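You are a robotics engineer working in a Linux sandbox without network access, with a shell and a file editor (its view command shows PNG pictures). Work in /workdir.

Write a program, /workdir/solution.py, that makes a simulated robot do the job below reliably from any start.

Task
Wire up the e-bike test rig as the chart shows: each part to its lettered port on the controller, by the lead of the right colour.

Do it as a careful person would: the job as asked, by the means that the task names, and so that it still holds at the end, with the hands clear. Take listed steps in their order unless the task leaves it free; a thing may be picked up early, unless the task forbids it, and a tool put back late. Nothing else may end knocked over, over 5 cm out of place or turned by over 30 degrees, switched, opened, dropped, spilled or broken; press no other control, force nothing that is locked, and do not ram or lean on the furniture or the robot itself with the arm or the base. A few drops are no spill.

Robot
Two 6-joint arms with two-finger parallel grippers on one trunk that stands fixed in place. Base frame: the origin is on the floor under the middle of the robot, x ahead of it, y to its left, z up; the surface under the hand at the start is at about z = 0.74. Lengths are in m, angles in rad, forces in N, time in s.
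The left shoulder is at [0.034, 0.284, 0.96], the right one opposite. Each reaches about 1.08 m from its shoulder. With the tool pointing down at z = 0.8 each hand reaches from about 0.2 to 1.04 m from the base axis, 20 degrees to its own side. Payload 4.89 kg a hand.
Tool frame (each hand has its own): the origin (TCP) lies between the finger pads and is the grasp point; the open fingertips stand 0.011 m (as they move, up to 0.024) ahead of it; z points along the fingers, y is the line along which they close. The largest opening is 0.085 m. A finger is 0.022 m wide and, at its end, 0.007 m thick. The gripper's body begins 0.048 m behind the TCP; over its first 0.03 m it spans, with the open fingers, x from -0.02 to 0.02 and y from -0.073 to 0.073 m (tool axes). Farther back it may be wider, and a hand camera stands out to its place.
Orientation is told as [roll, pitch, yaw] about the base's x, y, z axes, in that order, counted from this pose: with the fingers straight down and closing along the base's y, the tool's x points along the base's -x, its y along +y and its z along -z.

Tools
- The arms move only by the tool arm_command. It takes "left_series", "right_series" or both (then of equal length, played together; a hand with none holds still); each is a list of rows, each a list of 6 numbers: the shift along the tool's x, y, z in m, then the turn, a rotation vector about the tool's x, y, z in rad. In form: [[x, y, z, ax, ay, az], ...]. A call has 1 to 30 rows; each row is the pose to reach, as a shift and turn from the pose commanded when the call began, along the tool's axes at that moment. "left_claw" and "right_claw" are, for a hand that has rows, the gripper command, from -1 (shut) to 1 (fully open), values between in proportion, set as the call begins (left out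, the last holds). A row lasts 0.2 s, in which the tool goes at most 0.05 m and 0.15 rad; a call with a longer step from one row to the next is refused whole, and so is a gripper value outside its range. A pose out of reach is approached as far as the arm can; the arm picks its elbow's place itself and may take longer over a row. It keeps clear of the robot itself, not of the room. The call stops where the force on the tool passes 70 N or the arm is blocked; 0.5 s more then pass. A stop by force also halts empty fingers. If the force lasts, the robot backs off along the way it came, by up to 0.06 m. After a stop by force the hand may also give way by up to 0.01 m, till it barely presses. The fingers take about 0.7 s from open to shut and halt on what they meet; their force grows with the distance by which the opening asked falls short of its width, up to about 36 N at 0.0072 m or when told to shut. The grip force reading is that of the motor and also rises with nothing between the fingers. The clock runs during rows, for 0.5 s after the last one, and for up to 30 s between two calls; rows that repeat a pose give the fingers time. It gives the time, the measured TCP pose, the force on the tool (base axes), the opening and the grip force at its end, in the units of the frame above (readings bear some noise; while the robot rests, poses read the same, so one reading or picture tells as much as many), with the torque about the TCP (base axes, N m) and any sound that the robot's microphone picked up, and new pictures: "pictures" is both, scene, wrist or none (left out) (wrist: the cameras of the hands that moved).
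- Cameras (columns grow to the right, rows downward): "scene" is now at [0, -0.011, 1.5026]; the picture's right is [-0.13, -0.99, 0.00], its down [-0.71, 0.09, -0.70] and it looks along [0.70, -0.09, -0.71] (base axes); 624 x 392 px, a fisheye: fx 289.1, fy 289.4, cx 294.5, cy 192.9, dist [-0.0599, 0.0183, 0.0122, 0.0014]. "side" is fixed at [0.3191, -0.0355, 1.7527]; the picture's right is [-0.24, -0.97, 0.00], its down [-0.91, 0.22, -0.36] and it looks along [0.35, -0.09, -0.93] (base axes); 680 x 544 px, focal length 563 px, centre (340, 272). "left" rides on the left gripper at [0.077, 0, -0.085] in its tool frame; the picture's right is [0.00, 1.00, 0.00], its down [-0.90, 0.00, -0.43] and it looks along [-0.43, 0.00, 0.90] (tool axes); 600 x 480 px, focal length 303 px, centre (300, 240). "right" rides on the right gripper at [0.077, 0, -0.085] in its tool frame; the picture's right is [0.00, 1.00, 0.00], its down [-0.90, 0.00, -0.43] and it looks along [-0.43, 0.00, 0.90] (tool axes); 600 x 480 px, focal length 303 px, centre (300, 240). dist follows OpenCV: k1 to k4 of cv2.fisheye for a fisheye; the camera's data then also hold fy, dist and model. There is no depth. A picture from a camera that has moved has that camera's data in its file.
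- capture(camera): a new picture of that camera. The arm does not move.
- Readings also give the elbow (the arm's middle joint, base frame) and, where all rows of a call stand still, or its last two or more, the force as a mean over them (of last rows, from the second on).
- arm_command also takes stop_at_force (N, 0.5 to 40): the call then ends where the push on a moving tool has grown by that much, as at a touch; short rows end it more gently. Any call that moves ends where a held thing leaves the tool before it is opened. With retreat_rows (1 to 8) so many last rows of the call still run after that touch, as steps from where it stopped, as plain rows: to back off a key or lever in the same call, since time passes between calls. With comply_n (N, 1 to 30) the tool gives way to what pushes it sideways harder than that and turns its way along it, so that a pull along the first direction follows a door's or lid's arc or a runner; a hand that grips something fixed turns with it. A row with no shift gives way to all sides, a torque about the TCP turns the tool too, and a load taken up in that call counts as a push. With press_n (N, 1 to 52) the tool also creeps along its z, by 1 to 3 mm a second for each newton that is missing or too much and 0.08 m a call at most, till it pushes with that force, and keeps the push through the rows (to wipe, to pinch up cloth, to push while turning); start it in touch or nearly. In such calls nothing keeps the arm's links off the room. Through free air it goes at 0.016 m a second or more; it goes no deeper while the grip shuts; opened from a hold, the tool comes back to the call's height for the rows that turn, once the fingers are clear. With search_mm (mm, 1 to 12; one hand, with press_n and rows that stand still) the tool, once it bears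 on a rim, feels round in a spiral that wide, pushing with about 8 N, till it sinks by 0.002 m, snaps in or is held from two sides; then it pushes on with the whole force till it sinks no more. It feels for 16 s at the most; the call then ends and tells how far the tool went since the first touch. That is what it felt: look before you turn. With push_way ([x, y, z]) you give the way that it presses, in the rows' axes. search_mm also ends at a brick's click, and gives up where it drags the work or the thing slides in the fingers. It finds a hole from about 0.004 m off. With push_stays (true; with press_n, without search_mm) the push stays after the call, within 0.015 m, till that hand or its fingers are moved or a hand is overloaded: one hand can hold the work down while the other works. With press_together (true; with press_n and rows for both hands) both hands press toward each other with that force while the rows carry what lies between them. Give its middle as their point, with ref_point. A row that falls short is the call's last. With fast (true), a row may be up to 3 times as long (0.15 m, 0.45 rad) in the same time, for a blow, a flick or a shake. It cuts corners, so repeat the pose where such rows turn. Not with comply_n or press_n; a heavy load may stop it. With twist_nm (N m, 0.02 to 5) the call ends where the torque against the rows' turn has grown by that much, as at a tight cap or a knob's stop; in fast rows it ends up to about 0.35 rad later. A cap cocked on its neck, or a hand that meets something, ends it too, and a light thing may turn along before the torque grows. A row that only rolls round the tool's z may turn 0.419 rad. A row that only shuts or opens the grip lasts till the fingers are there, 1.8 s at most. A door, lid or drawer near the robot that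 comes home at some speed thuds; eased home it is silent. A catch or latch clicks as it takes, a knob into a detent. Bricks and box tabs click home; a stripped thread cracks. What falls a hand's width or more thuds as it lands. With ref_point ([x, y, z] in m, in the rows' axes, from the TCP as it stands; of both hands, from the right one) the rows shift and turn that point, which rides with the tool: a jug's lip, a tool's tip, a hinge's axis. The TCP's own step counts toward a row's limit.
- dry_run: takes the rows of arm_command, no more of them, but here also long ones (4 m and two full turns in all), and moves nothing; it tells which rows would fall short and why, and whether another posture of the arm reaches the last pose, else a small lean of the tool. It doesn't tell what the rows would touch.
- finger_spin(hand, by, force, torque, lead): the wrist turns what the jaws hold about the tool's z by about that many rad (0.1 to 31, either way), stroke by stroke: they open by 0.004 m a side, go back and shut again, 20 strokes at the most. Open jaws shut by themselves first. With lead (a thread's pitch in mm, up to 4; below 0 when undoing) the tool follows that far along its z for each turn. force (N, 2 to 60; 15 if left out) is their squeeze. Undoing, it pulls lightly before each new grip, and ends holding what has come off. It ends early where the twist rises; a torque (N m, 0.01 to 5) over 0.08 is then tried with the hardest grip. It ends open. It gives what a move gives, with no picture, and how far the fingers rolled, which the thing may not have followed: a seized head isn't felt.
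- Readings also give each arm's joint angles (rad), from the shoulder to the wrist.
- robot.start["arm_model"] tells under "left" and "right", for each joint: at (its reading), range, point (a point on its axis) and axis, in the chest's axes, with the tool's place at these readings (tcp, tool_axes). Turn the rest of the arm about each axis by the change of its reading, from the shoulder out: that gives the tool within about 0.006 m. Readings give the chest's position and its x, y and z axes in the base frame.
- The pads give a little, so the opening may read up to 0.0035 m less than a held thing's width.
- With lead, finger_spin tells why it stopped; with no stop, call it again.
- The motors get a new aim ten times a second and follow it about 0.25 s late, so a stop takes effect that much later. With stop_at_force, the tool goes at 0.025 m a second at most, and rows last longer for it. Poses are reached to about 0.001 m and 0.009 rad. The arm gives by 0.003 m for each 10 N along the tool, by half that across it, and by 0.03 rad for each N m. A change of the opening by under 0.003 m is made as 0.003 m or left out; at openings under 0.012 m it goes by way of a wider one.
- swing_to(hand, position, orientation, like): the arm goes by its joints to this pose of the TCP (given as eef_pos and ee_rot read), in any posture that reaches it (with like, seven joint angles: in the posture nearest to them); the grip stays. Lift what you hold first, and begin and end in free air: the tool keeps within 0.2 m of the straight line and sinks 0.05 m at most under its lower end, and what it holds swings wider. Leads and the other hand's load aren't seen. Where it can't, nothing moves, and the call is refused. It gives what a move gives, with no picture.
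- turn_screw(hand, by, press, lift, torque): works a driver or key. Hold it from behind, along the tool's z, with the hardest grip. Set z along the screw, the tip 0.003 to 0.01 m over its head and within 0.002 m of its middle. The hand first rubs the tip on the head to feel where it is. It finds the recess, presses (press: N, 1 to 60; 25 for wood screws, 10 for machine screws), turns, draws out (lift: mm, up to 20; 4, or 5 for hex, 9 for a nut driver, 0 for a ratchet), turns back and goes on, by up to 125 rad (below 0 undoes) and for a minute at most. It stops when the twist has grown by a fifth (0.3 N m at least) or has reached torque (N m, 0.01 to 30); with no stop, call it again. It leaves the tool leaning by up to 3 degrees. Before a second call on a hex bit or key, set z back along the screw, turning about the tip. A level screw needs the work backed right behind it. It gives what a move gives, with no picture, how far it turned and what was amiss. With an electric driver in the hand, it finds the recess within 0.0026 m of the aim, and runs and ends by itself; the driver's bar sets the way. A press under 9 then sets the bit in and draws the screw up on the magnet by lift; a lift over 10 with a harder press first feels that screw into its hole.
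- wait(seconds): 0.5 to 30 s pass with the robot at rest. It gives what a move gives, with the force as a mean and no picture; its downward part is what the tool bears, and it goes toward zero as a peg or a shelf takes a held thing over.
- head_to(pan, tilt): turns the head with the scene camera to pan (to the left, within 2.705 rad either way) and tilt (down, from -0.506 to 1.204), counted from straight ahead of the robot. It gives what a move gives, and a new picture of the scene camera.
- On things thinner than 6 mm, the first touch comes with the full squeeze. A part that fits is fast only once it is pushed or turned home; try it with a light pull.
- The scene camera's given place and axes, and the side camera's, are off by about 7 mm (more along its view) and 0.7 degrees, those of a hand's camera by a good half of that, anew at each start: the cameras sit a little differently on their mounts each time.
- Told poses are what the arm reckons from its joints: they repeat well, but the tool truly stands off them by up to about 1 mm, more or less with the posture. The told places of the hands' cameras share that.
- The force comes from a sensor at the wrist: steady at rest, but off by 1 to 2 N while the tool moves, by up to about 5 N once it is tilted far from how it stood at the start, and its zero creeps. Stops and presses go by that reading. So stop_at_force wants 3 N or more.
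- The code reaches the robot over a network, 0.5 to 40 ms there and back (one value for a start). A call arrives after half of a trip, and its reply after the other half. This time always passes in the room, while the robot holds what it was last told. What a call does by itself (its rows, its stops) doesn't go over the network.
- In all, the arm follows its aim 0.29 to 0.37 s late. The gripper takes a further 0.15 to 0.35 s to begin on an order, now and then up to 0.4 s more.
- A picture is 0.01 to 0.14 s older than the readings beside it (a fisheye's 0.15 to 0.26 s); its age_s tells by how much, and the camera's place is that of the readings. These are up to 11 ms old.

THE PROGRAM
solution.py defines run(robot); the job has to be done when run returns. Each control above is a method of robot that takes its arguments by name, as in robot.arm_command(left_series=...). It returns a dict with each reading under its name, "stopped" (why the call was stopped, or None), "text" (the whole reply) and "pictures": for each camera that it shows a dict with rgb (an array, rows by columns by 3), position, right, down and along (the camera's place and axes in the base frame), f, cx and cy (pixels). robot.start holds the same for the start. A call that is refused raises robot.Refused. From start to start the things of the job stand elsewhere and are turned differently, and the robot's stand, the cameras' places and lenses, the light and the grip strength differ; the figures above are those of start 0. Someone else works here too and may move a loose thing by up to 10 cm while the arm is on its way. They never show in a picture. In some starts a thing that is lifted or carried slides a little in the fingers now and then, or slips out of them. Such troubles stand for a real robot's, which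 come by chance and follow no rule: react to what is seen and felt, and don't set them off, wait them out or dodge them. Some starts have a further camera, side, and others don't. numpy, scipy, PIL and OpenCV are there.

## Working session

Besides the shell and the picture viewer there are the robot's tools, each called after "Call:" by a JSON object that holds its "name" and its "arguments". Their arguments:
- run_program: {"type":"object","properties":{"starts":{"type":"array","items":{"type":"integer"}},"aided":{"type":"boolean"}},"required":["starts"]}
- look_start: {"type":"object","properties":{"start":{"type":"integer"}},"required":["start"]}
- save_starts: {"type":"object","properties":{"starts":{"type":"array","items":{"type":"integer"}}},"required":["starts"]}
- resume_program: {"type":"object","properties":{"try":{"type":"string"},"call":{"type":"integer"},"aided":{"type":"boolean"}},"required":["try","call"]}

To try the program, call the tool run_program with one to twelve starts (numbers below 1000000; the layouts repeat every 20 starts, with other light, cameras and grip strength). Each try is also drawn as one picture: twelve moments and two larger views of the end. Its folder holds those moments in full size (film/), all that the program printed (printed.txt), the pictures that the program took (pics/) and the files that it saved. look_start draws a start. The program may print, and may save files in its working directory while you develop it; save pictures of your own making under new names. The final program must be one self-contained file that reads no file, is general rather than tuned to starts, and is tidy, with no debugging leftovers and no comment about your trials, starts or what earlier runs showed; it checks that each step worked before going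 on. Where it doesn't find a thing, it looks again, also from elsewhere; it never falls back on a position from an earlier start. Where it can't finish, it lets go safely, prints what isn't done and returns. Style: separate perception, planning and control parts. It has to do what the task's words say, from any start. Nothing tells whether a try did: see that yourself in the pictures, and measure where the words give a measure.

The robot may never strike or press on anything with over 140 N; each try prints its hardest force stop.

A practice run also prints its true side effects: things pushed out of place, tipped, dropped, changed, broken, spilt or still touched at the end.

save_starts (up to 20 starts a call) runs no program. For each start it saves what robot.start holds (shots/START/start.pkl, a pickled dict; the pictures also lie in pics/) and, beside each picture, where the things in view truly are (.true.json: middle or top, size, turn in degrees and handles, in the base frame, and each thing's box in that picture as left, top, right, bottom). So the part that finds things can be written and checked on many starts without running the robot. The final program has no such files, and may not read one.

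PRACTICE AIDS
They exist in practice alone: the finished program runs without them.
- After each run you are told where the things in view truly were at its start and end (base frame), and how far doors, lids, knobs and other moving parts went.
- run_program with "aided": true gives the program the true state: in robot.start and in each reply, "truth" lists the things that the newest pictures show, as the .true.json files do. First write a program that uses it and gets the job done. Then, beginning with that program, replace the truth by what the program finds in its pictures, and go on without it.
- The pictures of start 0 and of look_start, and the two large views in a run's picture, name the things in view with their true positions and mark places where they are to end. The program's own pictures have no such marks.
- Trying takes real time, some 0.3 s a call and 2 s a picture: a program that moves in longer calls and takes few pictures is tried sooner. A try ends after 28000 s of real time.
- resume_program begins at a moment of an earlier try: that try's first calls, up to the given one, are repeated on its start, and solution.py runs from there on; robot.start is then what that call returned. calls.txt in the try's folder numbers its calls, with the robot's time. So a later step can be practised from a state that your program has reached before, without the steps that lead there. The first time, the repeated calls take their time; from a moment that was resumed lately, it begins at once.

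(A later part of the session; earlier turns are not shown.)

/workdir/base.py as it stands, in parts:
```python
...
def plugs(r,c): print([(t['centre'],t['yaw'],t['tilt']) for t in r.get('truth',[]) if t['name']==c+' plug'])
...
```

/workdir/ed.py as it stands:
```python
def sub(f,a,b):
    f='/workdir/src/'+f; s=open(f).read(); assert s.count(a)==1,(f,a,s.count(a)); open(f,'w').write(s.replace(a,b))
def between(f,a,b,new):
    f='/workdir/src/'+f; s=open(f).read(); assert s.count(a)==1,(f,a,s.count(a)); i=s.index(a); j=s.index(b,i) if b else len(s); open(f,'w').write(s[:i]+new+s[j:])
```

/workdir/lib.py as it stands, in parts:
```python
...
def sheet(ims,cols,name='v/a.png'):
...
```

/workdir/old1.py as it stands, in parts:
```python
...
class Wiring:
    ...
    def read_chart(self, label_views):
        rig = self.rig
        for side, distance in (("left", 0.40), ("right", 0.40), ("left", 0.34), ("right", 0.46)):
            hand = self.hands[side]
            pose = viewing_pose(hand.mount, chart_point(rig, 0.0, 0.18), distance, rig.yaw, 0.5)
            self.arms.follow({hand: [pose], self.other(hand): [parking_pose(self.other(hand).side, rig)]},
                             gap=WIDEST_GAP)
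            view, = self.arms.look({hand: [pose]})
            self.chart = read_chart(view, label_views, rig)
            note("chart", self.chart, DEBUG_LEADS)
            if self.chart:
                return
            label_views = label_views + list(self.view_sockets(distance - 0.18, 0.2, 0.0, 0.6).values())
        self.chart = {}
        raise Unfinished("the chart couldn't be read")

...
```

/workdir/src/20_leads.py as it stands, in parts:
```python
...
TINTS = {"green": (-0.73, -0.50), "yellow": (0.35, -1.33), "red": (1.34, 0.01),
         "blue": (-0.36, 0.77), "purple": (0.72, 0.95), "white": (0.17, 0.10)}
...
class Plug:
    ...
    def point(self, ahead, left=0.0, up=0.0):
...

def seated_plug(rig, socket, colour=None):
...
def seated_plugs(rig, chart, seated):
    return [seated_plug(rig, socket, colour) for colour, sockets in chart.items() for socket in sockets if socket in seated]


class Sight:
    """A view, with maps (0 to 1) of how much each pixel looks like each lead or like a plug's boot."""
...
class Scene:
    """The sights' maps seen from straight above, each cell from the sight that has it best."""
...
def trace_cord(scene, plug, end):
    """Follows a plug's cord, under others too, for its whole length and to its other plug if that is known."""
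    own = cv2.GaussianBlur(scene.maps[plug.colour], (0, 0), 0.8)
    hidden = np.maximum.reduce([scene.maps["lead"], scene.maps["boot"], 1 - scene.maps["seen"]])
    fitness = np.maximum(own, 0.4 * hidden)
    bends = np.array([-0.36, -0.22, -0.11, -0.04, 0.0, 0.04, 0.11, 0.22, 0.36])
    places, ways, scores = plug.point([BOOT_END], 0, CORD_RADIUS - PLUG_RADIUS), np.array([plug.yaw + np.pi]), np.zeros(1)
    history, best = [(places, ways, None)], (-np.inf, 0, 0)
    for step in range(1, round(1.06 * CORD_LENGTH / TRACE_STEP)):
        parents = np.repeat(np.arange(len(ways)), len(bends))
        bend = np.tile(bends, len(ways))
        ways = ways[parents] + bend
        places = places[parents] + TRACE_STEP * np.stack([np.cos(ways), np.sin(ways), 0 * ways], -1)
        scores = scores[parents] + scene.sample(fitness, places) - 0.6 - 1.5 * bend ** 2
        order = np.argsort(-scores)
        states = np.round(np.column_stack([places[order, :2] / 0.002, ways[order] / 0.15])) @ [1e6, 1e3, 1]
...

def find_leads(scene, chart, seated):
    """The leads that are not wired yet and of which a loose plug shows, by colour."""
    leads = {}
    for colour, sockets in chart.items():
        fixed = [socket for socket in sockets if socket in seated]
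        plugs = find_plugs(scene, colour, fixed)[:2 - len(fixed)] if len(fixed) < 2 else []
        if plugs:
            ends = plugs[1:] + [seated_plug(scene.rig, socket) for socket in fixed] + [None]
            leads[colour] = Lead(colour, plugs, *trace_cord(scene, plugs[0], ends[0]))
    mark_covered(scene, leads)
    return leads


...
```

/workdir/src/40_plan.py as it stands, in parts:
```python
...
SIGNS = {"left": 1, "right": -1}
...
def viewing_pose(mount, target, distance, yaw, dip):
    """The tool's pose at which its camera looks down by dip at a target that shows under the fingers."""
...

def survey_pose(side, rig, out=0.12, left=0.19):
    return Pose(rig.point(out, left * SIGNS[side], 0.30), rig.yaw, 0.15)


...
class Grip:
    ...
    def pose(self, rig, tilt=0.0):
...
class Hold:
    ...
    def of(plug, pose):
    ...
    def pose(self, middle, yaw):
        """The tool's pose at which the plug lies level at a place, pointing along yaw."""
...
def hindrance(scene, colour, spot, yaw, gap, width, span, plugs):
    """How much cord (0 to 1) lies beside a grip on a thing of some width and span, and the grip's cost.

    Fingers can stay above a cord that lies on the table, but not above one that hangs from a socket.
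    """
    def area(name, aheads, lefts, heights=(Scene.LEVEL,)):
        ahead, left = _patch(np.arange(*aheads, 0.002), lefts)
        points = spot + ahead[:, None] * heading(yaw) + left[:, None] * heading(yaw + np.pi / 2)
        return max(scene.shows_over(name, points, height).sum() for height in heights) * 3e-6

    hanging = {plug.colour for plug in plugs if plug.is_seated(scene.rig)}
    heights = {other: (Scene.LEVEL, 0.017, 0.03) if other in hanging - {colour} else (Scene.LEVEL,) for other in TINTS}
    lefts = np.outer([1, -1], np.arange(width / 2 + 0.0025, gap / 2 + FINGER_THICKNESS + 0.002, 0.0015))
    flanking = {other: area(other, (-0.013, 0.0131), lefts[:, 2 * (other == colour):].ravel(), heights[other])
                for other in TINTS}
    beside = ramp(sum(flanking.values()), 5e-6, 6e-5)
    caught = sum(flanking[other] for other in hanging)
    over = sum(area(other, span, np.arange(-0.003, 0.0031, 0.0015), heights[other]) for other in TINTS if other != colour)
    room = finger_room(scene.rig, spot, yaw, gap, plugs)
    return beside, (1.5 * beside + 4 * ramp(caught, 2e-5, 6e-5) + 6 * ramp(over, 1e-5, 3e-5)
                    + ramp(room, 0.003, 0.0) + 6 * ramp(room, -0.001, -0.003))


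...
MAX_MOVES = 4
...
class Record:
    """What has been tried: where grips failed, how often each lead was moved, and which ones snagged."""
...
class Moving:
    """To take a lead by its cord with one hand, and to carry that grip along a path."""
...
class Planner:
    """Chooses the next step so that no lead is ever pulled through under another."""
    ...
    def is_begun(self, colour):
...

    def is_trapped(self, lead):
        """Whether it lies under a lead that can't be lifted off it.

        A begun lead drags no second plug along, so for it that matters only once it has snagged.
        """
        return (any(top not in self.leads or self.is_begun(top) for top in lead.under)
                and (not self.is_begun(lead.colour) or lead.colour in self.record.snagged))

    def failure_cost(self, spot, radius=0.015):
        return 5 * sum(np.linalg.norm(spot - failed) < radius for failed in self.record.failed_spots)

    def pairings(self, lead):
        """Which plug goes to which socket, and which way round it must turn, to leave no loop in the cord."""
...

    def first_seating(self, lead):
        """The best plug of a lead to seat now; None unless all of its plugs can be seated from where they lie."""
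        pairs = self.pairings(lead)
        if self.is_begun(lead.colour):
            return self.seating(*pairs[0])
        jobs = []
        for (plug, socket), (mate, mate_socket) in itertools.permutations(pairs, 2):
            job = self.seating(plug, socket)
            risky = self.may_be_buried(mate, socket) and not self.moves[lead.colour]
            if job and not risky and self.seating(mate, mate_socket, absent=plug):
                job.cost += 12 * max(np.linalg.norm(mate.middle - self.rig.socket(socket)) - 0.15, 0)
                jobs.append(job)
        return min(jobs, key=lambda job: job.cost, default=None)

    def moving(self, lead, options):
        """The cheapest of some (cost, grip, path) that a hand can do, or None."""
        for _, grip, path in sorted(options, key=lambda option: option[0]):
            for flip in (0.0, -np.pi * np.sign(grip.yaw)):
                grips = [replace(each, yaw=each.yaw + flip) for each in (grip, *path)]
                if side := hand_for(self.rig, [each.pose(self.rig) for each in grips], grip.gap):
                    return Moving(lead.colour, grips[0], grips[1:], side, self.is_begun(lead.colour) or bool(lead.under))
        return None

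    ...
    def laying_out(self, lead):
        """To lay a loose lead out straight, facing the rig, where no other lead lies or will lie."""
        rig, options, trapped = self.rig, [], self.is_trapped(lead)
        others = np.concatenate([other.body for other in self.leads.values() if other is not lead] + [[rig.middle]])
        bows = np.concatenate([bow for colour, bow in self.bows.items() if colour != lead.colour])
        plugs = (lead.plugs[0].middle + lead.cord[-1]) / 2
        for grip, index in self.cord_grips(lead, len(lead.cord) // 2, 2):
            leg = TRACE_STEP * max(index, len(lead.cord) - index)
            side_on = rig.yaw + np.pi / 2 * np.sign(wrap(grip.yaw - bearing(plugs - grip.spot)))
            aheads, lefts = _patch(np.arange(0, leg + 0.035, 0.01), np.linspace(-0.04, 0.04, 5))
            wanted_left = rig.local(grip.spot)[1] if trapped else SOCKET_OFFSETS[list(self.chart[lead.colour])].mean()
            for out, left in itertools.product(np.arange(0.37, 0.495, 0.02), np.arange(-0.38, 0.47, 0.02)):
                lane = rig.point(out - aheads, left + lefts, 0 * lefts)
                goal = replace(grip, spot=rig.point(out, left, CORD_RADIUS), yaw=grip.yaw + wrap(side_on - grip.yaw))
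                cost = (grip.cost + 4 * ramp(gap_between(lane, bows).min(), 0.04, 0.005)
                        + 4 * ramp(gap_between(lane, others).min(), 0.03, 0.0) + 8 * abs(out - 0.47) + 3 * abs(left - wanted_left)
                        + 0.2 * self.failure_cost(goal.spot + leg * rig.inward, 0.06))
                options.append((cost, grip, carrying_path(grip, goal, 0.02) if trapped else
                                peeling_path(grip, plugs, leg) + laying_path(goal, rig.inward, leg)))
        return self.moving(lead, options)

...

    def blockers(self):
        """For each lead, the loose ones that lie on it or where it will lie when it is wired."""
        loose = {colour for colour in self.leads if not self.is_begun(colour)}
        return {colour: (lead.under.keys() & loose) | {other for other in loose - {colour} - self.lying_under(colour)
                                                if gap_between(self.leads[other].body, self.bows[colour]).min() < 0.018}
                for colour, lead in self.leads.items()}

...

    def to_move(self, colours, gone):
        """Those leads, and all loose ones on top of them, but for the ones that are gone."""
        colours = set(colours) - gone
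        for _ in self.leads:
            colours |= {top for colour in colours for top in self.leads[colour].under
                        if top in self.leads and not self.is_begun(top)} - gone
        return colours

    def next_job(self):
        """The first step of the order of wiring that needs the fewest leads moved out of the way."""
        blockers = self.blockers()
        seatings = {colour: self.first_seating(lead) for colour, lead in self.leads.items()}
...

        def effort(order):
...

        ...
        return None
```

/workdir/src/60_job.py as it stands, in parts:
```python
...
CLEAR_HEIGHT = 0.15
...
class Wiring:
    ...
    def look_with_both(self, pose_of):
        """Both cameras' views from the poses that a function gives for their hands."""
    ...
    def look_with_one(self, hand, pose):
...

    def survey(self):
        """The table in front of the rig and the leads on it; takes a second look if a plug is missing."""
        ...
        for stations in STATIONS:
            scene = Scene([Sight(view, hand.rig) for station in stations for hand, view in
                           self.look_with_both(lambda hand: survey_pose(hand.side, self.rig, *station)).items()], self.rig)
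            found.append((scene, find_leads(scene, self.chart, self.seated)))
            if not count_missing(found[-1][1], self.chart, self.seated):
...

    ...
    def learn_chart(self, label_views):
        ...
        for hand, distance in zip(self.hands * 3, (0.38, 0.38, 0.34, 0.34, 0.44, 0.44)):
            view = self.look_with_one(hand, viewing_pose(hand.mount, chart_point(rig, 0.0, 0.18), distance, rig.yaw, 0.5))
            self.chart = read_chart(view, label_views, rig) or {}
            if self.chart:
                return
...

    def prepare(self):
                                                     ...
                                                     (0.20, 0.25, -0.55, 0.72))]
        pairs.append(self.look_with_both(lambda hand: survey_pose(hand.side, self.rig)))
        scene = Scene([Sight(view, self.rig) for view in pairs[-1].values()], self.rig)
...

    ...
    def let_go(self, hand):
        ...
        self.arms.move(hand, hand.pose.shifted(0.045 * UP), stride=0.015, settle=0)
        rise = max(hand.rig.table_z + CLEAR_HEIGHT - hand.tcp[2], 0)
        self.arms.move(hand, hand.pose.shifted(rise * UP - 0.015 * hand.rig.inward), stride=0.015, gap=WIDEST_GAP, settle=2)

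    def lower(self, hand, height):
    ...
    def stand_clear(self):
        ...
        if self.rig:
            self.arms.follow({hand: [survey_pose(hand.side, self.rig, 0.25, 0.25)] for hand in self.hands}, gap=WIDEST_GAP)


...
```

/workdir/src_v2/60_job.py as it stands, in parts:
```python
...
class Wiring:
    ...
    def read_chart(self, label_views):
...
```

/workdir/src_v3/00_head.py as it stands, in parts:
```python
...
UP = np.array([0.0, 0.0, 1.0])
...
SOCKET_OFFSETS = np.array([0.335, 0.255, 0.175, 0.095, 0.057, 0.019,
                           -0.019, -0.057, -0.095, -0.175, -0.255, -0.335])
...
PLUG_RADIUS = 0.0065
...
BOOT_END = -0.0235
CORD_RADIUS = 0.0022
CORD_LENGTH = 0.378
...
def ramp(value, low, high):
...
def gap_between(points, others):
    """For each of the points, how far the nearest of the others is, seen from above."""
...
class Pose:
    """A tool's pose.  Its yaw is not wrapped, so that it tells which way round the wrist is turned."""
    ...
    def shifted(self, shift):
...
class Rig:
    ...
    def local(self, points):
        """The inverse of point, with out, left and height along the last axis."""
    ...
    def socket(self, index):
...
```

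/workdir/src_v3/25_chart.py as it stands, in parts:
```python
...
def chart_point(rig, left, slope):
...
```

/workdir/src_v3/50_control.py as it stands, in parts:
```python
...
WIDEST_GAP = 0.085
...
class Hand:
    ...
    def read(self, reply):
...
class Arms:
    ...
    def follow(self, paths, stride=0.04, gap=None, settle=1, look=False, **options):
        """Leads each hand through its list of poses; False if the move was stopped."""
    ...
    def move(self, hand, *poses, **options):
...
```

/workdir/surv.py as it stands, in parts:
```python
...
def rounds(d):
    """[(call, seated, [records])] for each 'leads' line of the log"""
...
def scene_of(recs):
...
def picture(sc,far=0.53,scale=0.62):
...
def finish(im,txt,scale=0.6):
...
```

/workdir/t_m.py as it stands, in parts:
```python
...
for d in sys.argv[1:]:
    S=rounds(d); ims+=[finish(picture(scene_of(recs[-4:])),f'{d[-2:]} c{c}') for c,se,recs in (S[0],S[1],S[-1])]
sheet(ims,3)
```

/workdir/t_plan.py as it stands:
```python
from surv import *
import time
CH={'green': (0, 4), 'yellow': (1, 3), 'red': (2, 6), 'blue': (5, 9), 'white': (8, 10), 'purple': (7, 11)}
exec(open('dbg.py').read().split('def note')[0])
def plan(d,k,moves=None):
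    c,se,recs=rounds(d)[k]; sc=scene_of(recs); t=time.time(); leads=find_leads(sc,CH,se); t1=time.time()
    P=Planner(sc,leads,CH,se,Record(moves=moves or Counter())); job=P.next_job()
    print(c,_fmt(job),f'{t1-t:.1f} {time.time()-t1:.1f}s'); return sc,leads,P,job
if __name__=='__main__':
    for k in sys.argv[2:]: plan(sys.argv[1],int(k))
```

View /workdir/v/a.png

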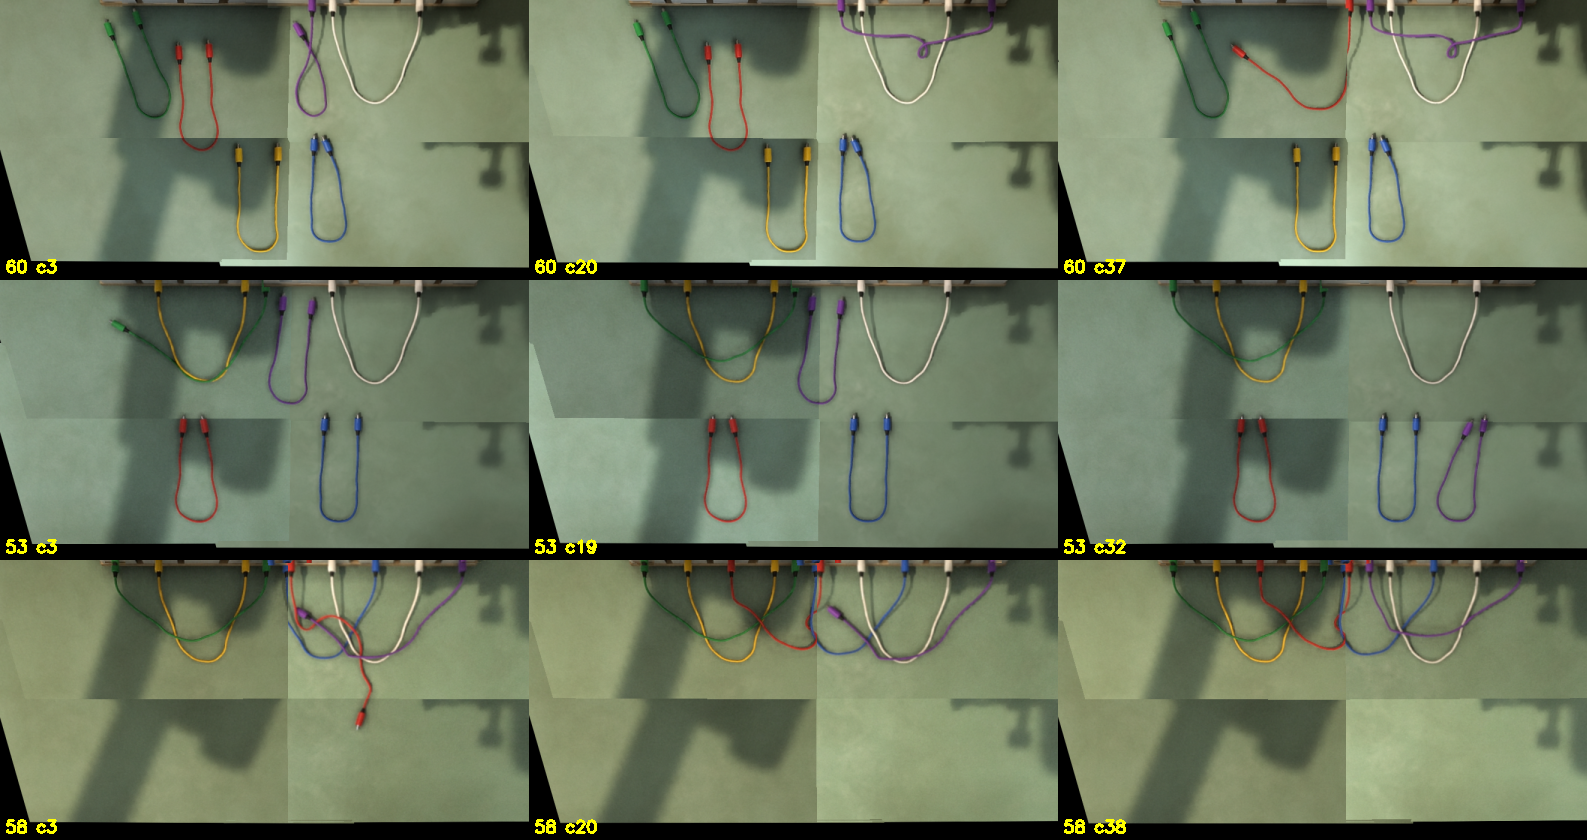

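```bash
cd /workdir; cat > t_m2.py <<'EOF'
from surv import *
ims=[]
for a in sys.argv[1:]:
    d,c0=a.split(':'); S=rounds('runs/'+d); k=[s[0] for s in S].index(int(c0))
    ims+=[finish(picture(scene_of(recs[-4:]))[:300],f'{d[-2:]} c{c}',0.45) for c,se,recs in S[k:k+2]]
sheet(ims,4)
EOF
python t_m2.py 013_start47:193 011_start45:187 013_start42:118 013_start50:97 013_start50:206 013_start49:142 013_start52:193 015_start61:211
```

```text
(no output)
```

View /workdir/v/a.png

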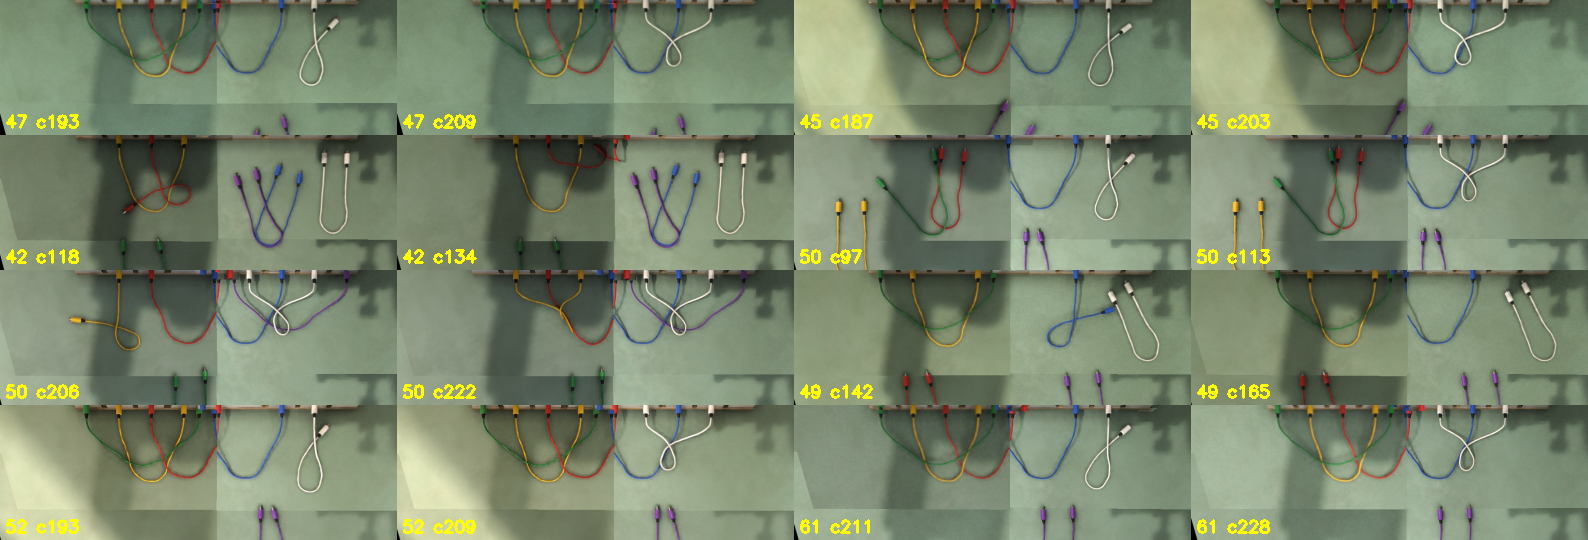

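```bash
cd /workdir; python - <<'EOF'
from ed import *
L='20_leads.py'; P='40_plan.py'
sub(L,'''def find_leads(scene, chart, seated):''','''def mark_own_crossing(lead):
    """Notes where a begun lead's cord passes under its own end that hangs from a socket."""
    crossings = [first for first, second in cKDTree(lead.cord[:, :2]).query_pairs(0.004) if second - first > 20]
    if crossings:
        lead.under[lead.colour] = min(crossings)


def find_leads(scene, chart, seated):''')
sub(L,'''*trace_cord(scene, plugs[0], ends[0]))
''','''*trace_cord(scene, plugs[0], ends[0]))
            if fixed:
                mark_own_crossing(leads[colour])
''')
between(P,'    def is_trapped(self, lead):','    def failure_cost','''    def is_trapped(self, lead):
        """Whether it lies under a lead that can't be lifted off it.

        A begun lead drags no second plug along.  So for it that matters only once it has snagged,
        or where it lies under itself and has too little slack for the twist that this would leave.
        """
        covered = any(top not in self.leads or self.is_begun(top) for top in lead.under)
        if not self.is_begun(lead.colour) or lead.colour in self.record.snagged:
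            return covered
        return lead.colour in lead.under and np.ptp(SOCKET_OFFSETS[list(self.chart[lead.colour])]) > 0.6 * CORD_LENGTH

''')
sub(P,'''    def first_seating(self, lead):''','''    def mate_cost(self, mate, mate_socket, socket):
        """The cost of a plug's being dragged along, or left on the wrong side, when the other one is seated."""
        beyond = ((self.rig.local(mate.middle)[1] - SOCKET_OFFSETS[socket])
                  * np.sign(SOCKET_OFFSETS[socket] - SOCKET_OFFSETS[mate_socket]))
        distance = np.linalg.norm(mate.middle - self.rig.socket(socket))
        return 12 * max(distance - 0.15, 0) + 2.5 * ramp(beyond, -0.05, -0.02)

    def first_seating(self, lead):''')
sub(P,'job.cost += 12 * max(np.linalg.norm(mate.middle - self.rig.socket(socket)) - 0.15, 0)','job.cost += self.mate_cost(mate, mate_socket, socket)')
EOF
cat > t_diff.py <<'EOF'
from t_plan import *
import t_plan
_fmt=t_plan._fmt
d=sys.argv[1]; L=open(d+'/log.txt').read().split('\n'); moves=Counter(); out=[]
def k(s): 
    w=s.split(); return ('move',w[1],' 3 to' in s) if w[0]=='move' else (w[0].strip('(<'),w[-2])
for c,se,recs in rounds(d):
    old=next(l for l in L if l.startswith(f'[{c} ') and '] job' in l).split('] job ')[1]
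    if len(se)%2==0 or (old.startswith('move') and d.endswith('60')):
        sc=scene_of(recs[-4:]); leads=find_leads(sc,CH,se)
        job=Planner(sc,leads,CH,se,Record(moves=Counter(moves))).next_job(); new=_fmt(job)
        if k(old)!=k(new): out.append(f'{d[-2:]} c{c} {k(old)} -> {k(new)} '+(f'{job.cost:.1f} '+str([np.round(sc.rig.local(p.middle)[:2],2).tolist() for p in leads[job.plug.colour].plugs]) if isinstance(job,Seating) else ''))
    if old.startswith('move'): moves[old.split()[1]]+=1
print('\n'.join(out))
EOF
ls -d runs/015_start* | xargs -P 8 -n 1 python t_diff.py
```

```text
46 c114 ('white', '10') -> ('white', '8') 1.8 [[0.15, -0.36], [0.14, -0.3]]
54 c251 ('yellow', '3') -> ('yellow', '1') 2.4 [[0.28, 0.04], [0.28, 0.11]]
57 c23 ('move', 'purple', False) -> ('move', 'red', False) 
57 c36 ('blue', '9') -> ('blue', '5') 1.5 [[0.15, -0.21], [0.17, -0.15]]
57 c100 ('purple', '7') -> ('purple', '11') 3.1 [[0.28, -0.08], [0.28, -0.04]]
57 c228 ('yellow', '3') -> ('yellow', '1') 2.4 [[0.29, 0.08], [0.28, 0.04]]
53 c184 ('red', '2') -> ('blue', '9') 1.8 [[0.28, -0.14], [0.28, -0.07]]
53 c252 ('purple', '7') -> ('purple', '11') 1.9 [[0.28, -0.27], [0.29, -0.23]]
56 c82 ('yellow', '3') -> ('yellow', '1') 1.7 [[0.28, 0.17], [0.28, 0.25]]
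56 c194 ('purple', '11') -> ('purple', '7') 1.7 [[0.28, -0.06], [0.28, -0.13]]
55 c114 ('red', '6') -> ('red', '2') 3.3 [[0.28, -0.1], [0.27, -0.15]]
55 c239 ('purple', '7') -> ('purple', '11') 3.9 [[0.28, -0.01], [0.28, 0.04]]
58 c146 ('white', '10') -> ('white', '8') 1.5 [[0.1, -0.35], [0.13, -0.3]]
58 c322 ('move', 'red', True) -> ('red', '2') 0.0 [[0.31, -0.14]]
58 c334 ('move', 'red', True) -> ('red', '2') 0.0 [[0.15, 0.07]]
58 c346 ('move', 'red', True) -> ('red', '2') 0.0 [[0.3, -0.07]]
59 c23 ('move', 'white', False) -> ('move', 'purple', False) 
59 c143 ('red', '2') -> ('red', '6') 0.8 [[0.06, 0.19], [0.08, 0.14]]
59 c175 ('blue', '9') -> ('green', '0') 0.9 [[0.18, 0.26], [0.18, 0.2]]
59 c257 ('yellow', '3') -> ('yellow', '1') 2.3 [[0.28, 0.06], [0.28, 0.13]]
61 c115 ('green', '4') -> ('green', '0') 4.4 [[0.3, -0.01], [0.3, -0.08]]
61 c162 ('blue', '9') -> ('blue', '5') 1.2 [[0.16, -0.15], [0.12, -0.19]]
61 c195 ('white', '10') -> ('white', '8') 1.5 [[0.09, -0.36], [0.06, -0.31]]
60 c135 ('blue', '9') -> ('red', '6') 1.3 [[0.09, 0.16], [0.1, 0.22]]
60 c156 ('move', 'blue', True) -> ('blue', '5') 0.0 [[0.25, -0.01]]
60 c251 ('yellow', '3') -> ('yellow', '1') 2.7 [[0.3, 0.1], [0.3, 0.02]]
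```

```bash
cd /workdir; python - <<'EOF'
from ed import *
P='40_plan.py'
between(P,'        beyond = ((self.rig.local(mate.middle)[1]','    def first_seating','''        out, left, _ = self.rig.local(mate.middle)
        aside = left - SOCKET_OFFSETS[socket]
        beyond = aside * np.sign(SOCKET_OFFSETS[socket] - SOCKET_OFFSETS[mate_socket])
        return 12 * max(np.hypot(out, aside) - 0.15, 0) + 2.5 * ramp(beyond, -0.04, -0.01) * ramp(out, 0.26, 0.2)

''')
EOF
ls -d runs/015_start* | xargs -P 8 -n 1 python t_diff.py | grep .; awk 'length>120 {print FILENAME": "FNR": "length}' src/*.py; python -m pyflakes --version 2>&1 | head -1
```

```text
46 c114 ('white', '10') -> ('red', '2') 1.6 [[0.28, 0.13], [0.25, 0.17]]
57 c23 ('move', 'purple', False) -> ('move', 'red', False) 
57 c36 ('blue', '9') -> ('blue', '5') 1.5 [[0.15, -0.21], [0.17, -0.15]]
56 c82 ('yellow', '3') -> ('yellow', '1') 1.7 [[0.28, 0.17], [0.28, 0.25]]
56 c194 ('purple', '11') -> ('purple', '7') 1.6 [[0.28, -0.06], [0.28, -0.13]]
53 c252 ('purple', '7') -> ('purple', '11') 1.9 [[0.28, -0.27], [0.29, -0.23]]
58 c146 ('white', '10') -> ('white', '8') 1.5 [[0.1, -0.35], [0.13, -0.3]]
58 c190 ('purple', '7') -> ('red', '2') 1.6 [[0.28, 0.16], [0.3, 0.2]]
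58 c224 ('red', '6') -> ('red', '2') 1.6 [[0.28, 0.16], [0.3, 0.2]]
58 c322 ('move', 'red', True) -> ('red', '2') 0.0 [[0.31, -0.14]]
58 c334 ('move', 'red', True) -> ('red', '2') 0.0 [[0.15, 0.07]]
58 c346 ('move', 'red', True) -> ('red', '2') 0.0 [[0.3, -0.07]]
59 c23 ('move', 'white', False) -> ('move', 'yellow', False) 
59 c175 ('blue', '9') -> ('green', '0') 0.9 [[0.18, 0.26], [0.18, 0.2]]
61 c195 ('white', '10') -> ('white', '8') 1.5 [[0.09, -0.36], [0.06, -0.31]]
60 c135 ('blue', '9') -> ('red', '6') 1.3 [[0.09, 0.16], [0.1, 0.22]]
60 c156 ('move', 'blue', True) -> ('blue', '5') 0.0 [[0.25, -0.01]]
src/20_leads.py: 35: 124
src/20_leads.py: 236: 122
src/40_plan.py: 138: 122
src/40_plan.py: 340: 121
src/40_plan.py: 366: 130
src/40_plan.py: 434: 128
src/60_job.py: 57: 123
src/60_job.py: 113: 122
src/60_job.py: 161: 124
src/60_job.py: 335: 123
python3.13: No module named pyflakes
```

```bash
cd /workdir; python - <<'EOF'
from ed import *
L='20_leads.py'; P='40_plan.py'; J='60_job.py'
sub(L,'''    return [seated_plug(rig, socket, colour) for colour, sockets in chart.items() for socket in sockets if socket in seated]''',
'''    return [seated_plug(rig, socket, colour)
            for colour, sockets in chart.items() for socket in sockets if socket in seated]''')
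sub(L,'''    places, ways, scores = plug.point([BOOT_END], 0, CORD_RADIUS - PLUG_RADIUS), np.array([plug.yaw + np.pi]), np.zeros(1)
''','''    places = plug.point([BOOT_END], 0, CORD_RADIUS - PLUG_RADIUS)
    ways, scores = np.array([plug.yaw + np.pi]), np.zeros(1)
''')
sub(P,'''    over = sum(area(other, span, np.arange(-0.003, 0.0031, 0.0015), heights[other]) for other in TINTS if other != colour)
''','''    over = sum(area(other, span, np.arange(-0.003, 0.0031, 0.0015), heights[other])
               for other in TINTS if other != colour)
''')
sub(P,'''                    return Moving(lead.colour, grips[0], grips[1:], side, self.is_begun(lead.colour) or bool(lead.under))
''','''                    may_snag = self.is_begun(lead.colour) or bool(lead.under)
                    return Moving(lead.colour, grips[0], grips[1:], side, may_snag)
''')
sub(P,'''                cost = (grip.cost + 4 * ramp(gap_between(lane, bows).min(), 0.04, 0.005)
                        + 4 * ramp(gap_between(lane, others).min(), 0.03, 0.0) + 8 * abs(out - 0.47) + 3 * abs(left - wanted_left)
''','''                cost = (grip.cost + 8 * abs(out - 0.47) + 3 * abs(left - wanted_left)
                        + 4 * ramp(gap_between(lane, bows).min(), 0.04, 0.005)
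                        + 4 * ramp(gap_between(lane, others).min(), 0.03, 0.0)
''')
between(P,'    def blockers(self):','    def to_move','''    def blockers(self, lead):
        """The loose leads that lie on a lead or where it will lie, but for those that it lies on and is too late for."""
        loose = {colour for colour in self.leads if colour != lead.colour and not self.is_begun(colour)}
        beneath = {colour for colour in loose if self.is_begun(lead.colour) and lead.colour in self.leads[colour].under}
        return (lead.under.keys() & loose) | {
            colour for colour in loose - beneath
            if gap_between(self.leads[colour].body, self.bows[lead.colour]).min() < 0.018}

''')
sub(P,'''        """The loose leads that lie on a lead or where it will lie, but for those that it lies on and is too late for."""
''','''        """The loose leads that lie on a lead or where it will lie; not those that a begun one is already on top of."""
''')
between(P,'    def next_job(self):',None,'''    def freeing(self, lead):
        """To move a lead whose plugs can't be seated from where they lie, each time in another way if it is loose."""
        ways = [self.shifting] if self.is_begun(lead.colour) else [self.laying_out, self.shifting]
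        ways = ways[::-1] if self.moves[lead.colour] % 2 else ways
        return next(filter(None, (way(lead) for way in ways)), None)

    def next_job(self):
        """The first step of the order of wiring that needs the fewest leads moved out of the way."""
        blockers = {colour: self.blockers(lead) for colour, lead in self.leads.items()}
        seatings = {colour: self.first_seating(lead) for colour, lead in self.leads.items()}
        stuck = {colour for colour, lead in self.leads.items()
                 if seatings[colour] is None or (self.is_trapped(lead) and self.moves[colour] < MAX_MOVES)}

        def effort(order):
            gone, total = set(), 0.0
            for rank, colour in enumerate(order):
                moved = self.to_move(blockers[colour], gone) | ({colour} & stuck - gone)
                total += len(moved) * (1 + 0.3 * (rank == 0)) + 2 * rank * self.is_begun(colour)
                gone |= moved | {colour}
            return total + (0.05 * seatings[order[0]].cost if seatings[order[0]] else 0.0)

        orders = sorted(filter(None, itertools.permutations(self.leads)), key=effort)
        for colour in dict.fromkeys(order[0] for order in orders):
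            in_the_way = self.to_move(blockers[colour], set())
            for other in sorted(in_the_way, key=lambda other: (len(self.leads[other].under), other)):
                if self.moves[other] < MAX_MOVES and (job := self.laying_out(self.leads[other])):
                    return job
            if job := (colour in stuck and self.freeing(self.leads[colour])) or seatings[colour]:
                return job
        return None


''')
sub(J,'''            scene = Scene([Sight(view, hand.rig) for station in stations for hand, view in
                           self.look_with_both(lambda hand: survey_pose(hand.side, self.rig, *station)).items()], self.rig)
''','''            pairs = [self.view_table(*station) for station in stations]
            scene = Scene([Sight(view, hand.rig) for pair in pairs for hand, view in pair.items()], self.rig)
''')
sub(J,'''    def survey(self):''','''    def view_table(self, out, aside):
        return self.look_with_both(lambda hand: survey_pose(hand.side, self.rig, out, aside))

    def survey(self):''')
sub(J,'pairs.append(self.look_with_both(lambda hand: survey_pose(hand.side, self.rig)))','pairs.append(self.view_table(0.12, 0.19))')
sub(P,'''def survey_pose(side, rig, out=0.12, left=0.19):
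    return Pose(rig.point(out, left * SIGNS[side], 0.30), rig.yaw, 0.15)''','''def survey_pose(side, rig, out, aside):
    return Pose(rig.point(out, aside * SIGNS[side], 0.30), rig.yaw, 0.15)''')
sub(J,'''            view = self.look_with_one(hand, viewing_pose(hand.mount, chart_point(rig, 0.0, 0.18), distance, rig.yaw, 0.5))
            self.chart = read_chart(view, label_views, rig) or {}
''','''            pose = viewing_pose(hand.mount, chart_point(rig, 0.0, 0.18), distance, rig.yaw, 0.5)
            self.chart = read_chart(self.look_with_one(hand, pose), label_views, rig) or {}
''')
sub(J,'''        rise = max(hand.rig.table_z + CLEAR_HEIGHT - hand.tcp[2], 0)
        self.arms.move(hand, hand.pose.shifted(rise * UP - 0.015 * hand.rig.inward), stride=0.015, gap=WIDEST_GAP, settle=2)
''','''        away = max(hand.rig.table_z + CLEAR_HEIGHT - hand.tcp[2], 0) * UP - 0.015 * hand.rig.inward
        self.arms.move(hand, hand.pose.shifted(away), stride=0.015, gap=WIDEST_GAP, settle=2)
''')
sub(J,'''            self.arms.follow({hand: [survey_pose(hand.side, self.rig, 0.25, 0.25)] for hand in self.hands}, gap=WIDEST_GAP)
''','''            poses = {hand: [survey_pose(hand.side, self.rig, 0.25, 0.25)] for hand in self.hands}
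            self.arms.follow(poses, gap=WIDEST_GAP)
''')
EOF
awk 'length>120 {print FILENAME": "FNR": "length}' src/*.py; cat > lint.py <<'EOF'
import ast,sys,re,collections
s=open(sys.argv[1]).read(); t=ast.parse(s)
names=collections.Counter(re.findall(r'[A-Za-z_]\w*',s))
for n in ast.walk(t):
    ds=[]
    if isinstance(n,(ast.FunctionDef,ast.ClassDef)): ds=[n.name]
    if isinstance(n,ast.Name) and isinstance(n.ctx,ast.Store): ds=[n.id]
    if isinstance(n,ast.Attribute) and isinstance(n.ctx,ast.Store): ds=[n.attr]
    if isinstance(n,ast.alias): ds=[n.asname or n.name]
    for d in ds:
        if names[d]<2 and not d.startswith('__'): print('unused',d,n.lineno)
    if isinstance(n,ast.FunctionDef):
        st={x.id for x in ast.walk(n) if isinstance(x,ast.Name) and isinstance(x.ctx,ast.Store)}|{a.arg for a in n.args.args}
        ld={x.id for x in ast.walk(n) if isinstance(x,ast.Name) and isinstance(x.ctx,ast.Load)}
        if st-ld-{'_','self'}: print('local',n.name,st-ld)
import builtins,symtable
top=symtable.symtable(s,'f','exec'); known={x.get_name() for x in top.get_symbols() if x.is_assigned() or x.is_imported() or x.is_namespace()}|set(dir(builtins))
def walk(tb):
    for x in tb.get_symbols():
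        if x.is_global() and x.get_name() not in known: print('undefined',x.get_name(),tb.get_name())
    for c in tb.get_children(): walk(c)
walk(top)
EOF
cat src/*.py > /tmp/f.py; python lint.py /tmp/f.py; ls -d runs/015_start{46,57,59} | xargs -P 8 -n 1 python t_diff.py | grep .; sh build.sh
```

```text
unused run 1693
57 c23 ('move', 'purple', False) -> ('move', 'red', False) 
57 c36 ('blue', '9') -> ('blue', '5') 1.5 [[0.15, -0.21], [0.17, -0.15]]
46 c114 ('white', '10') -> ('red', '2') 1.6 [[0.28, 0.13], [0.25, 0.17]]
59 c23 ('move', 'white', False) -> ('move', 'purple', False) 
59 c175 ('blue', '9') -> ('green', '0') 0.9 [[0.18, 0.26], [0.18, 0.2]]
```

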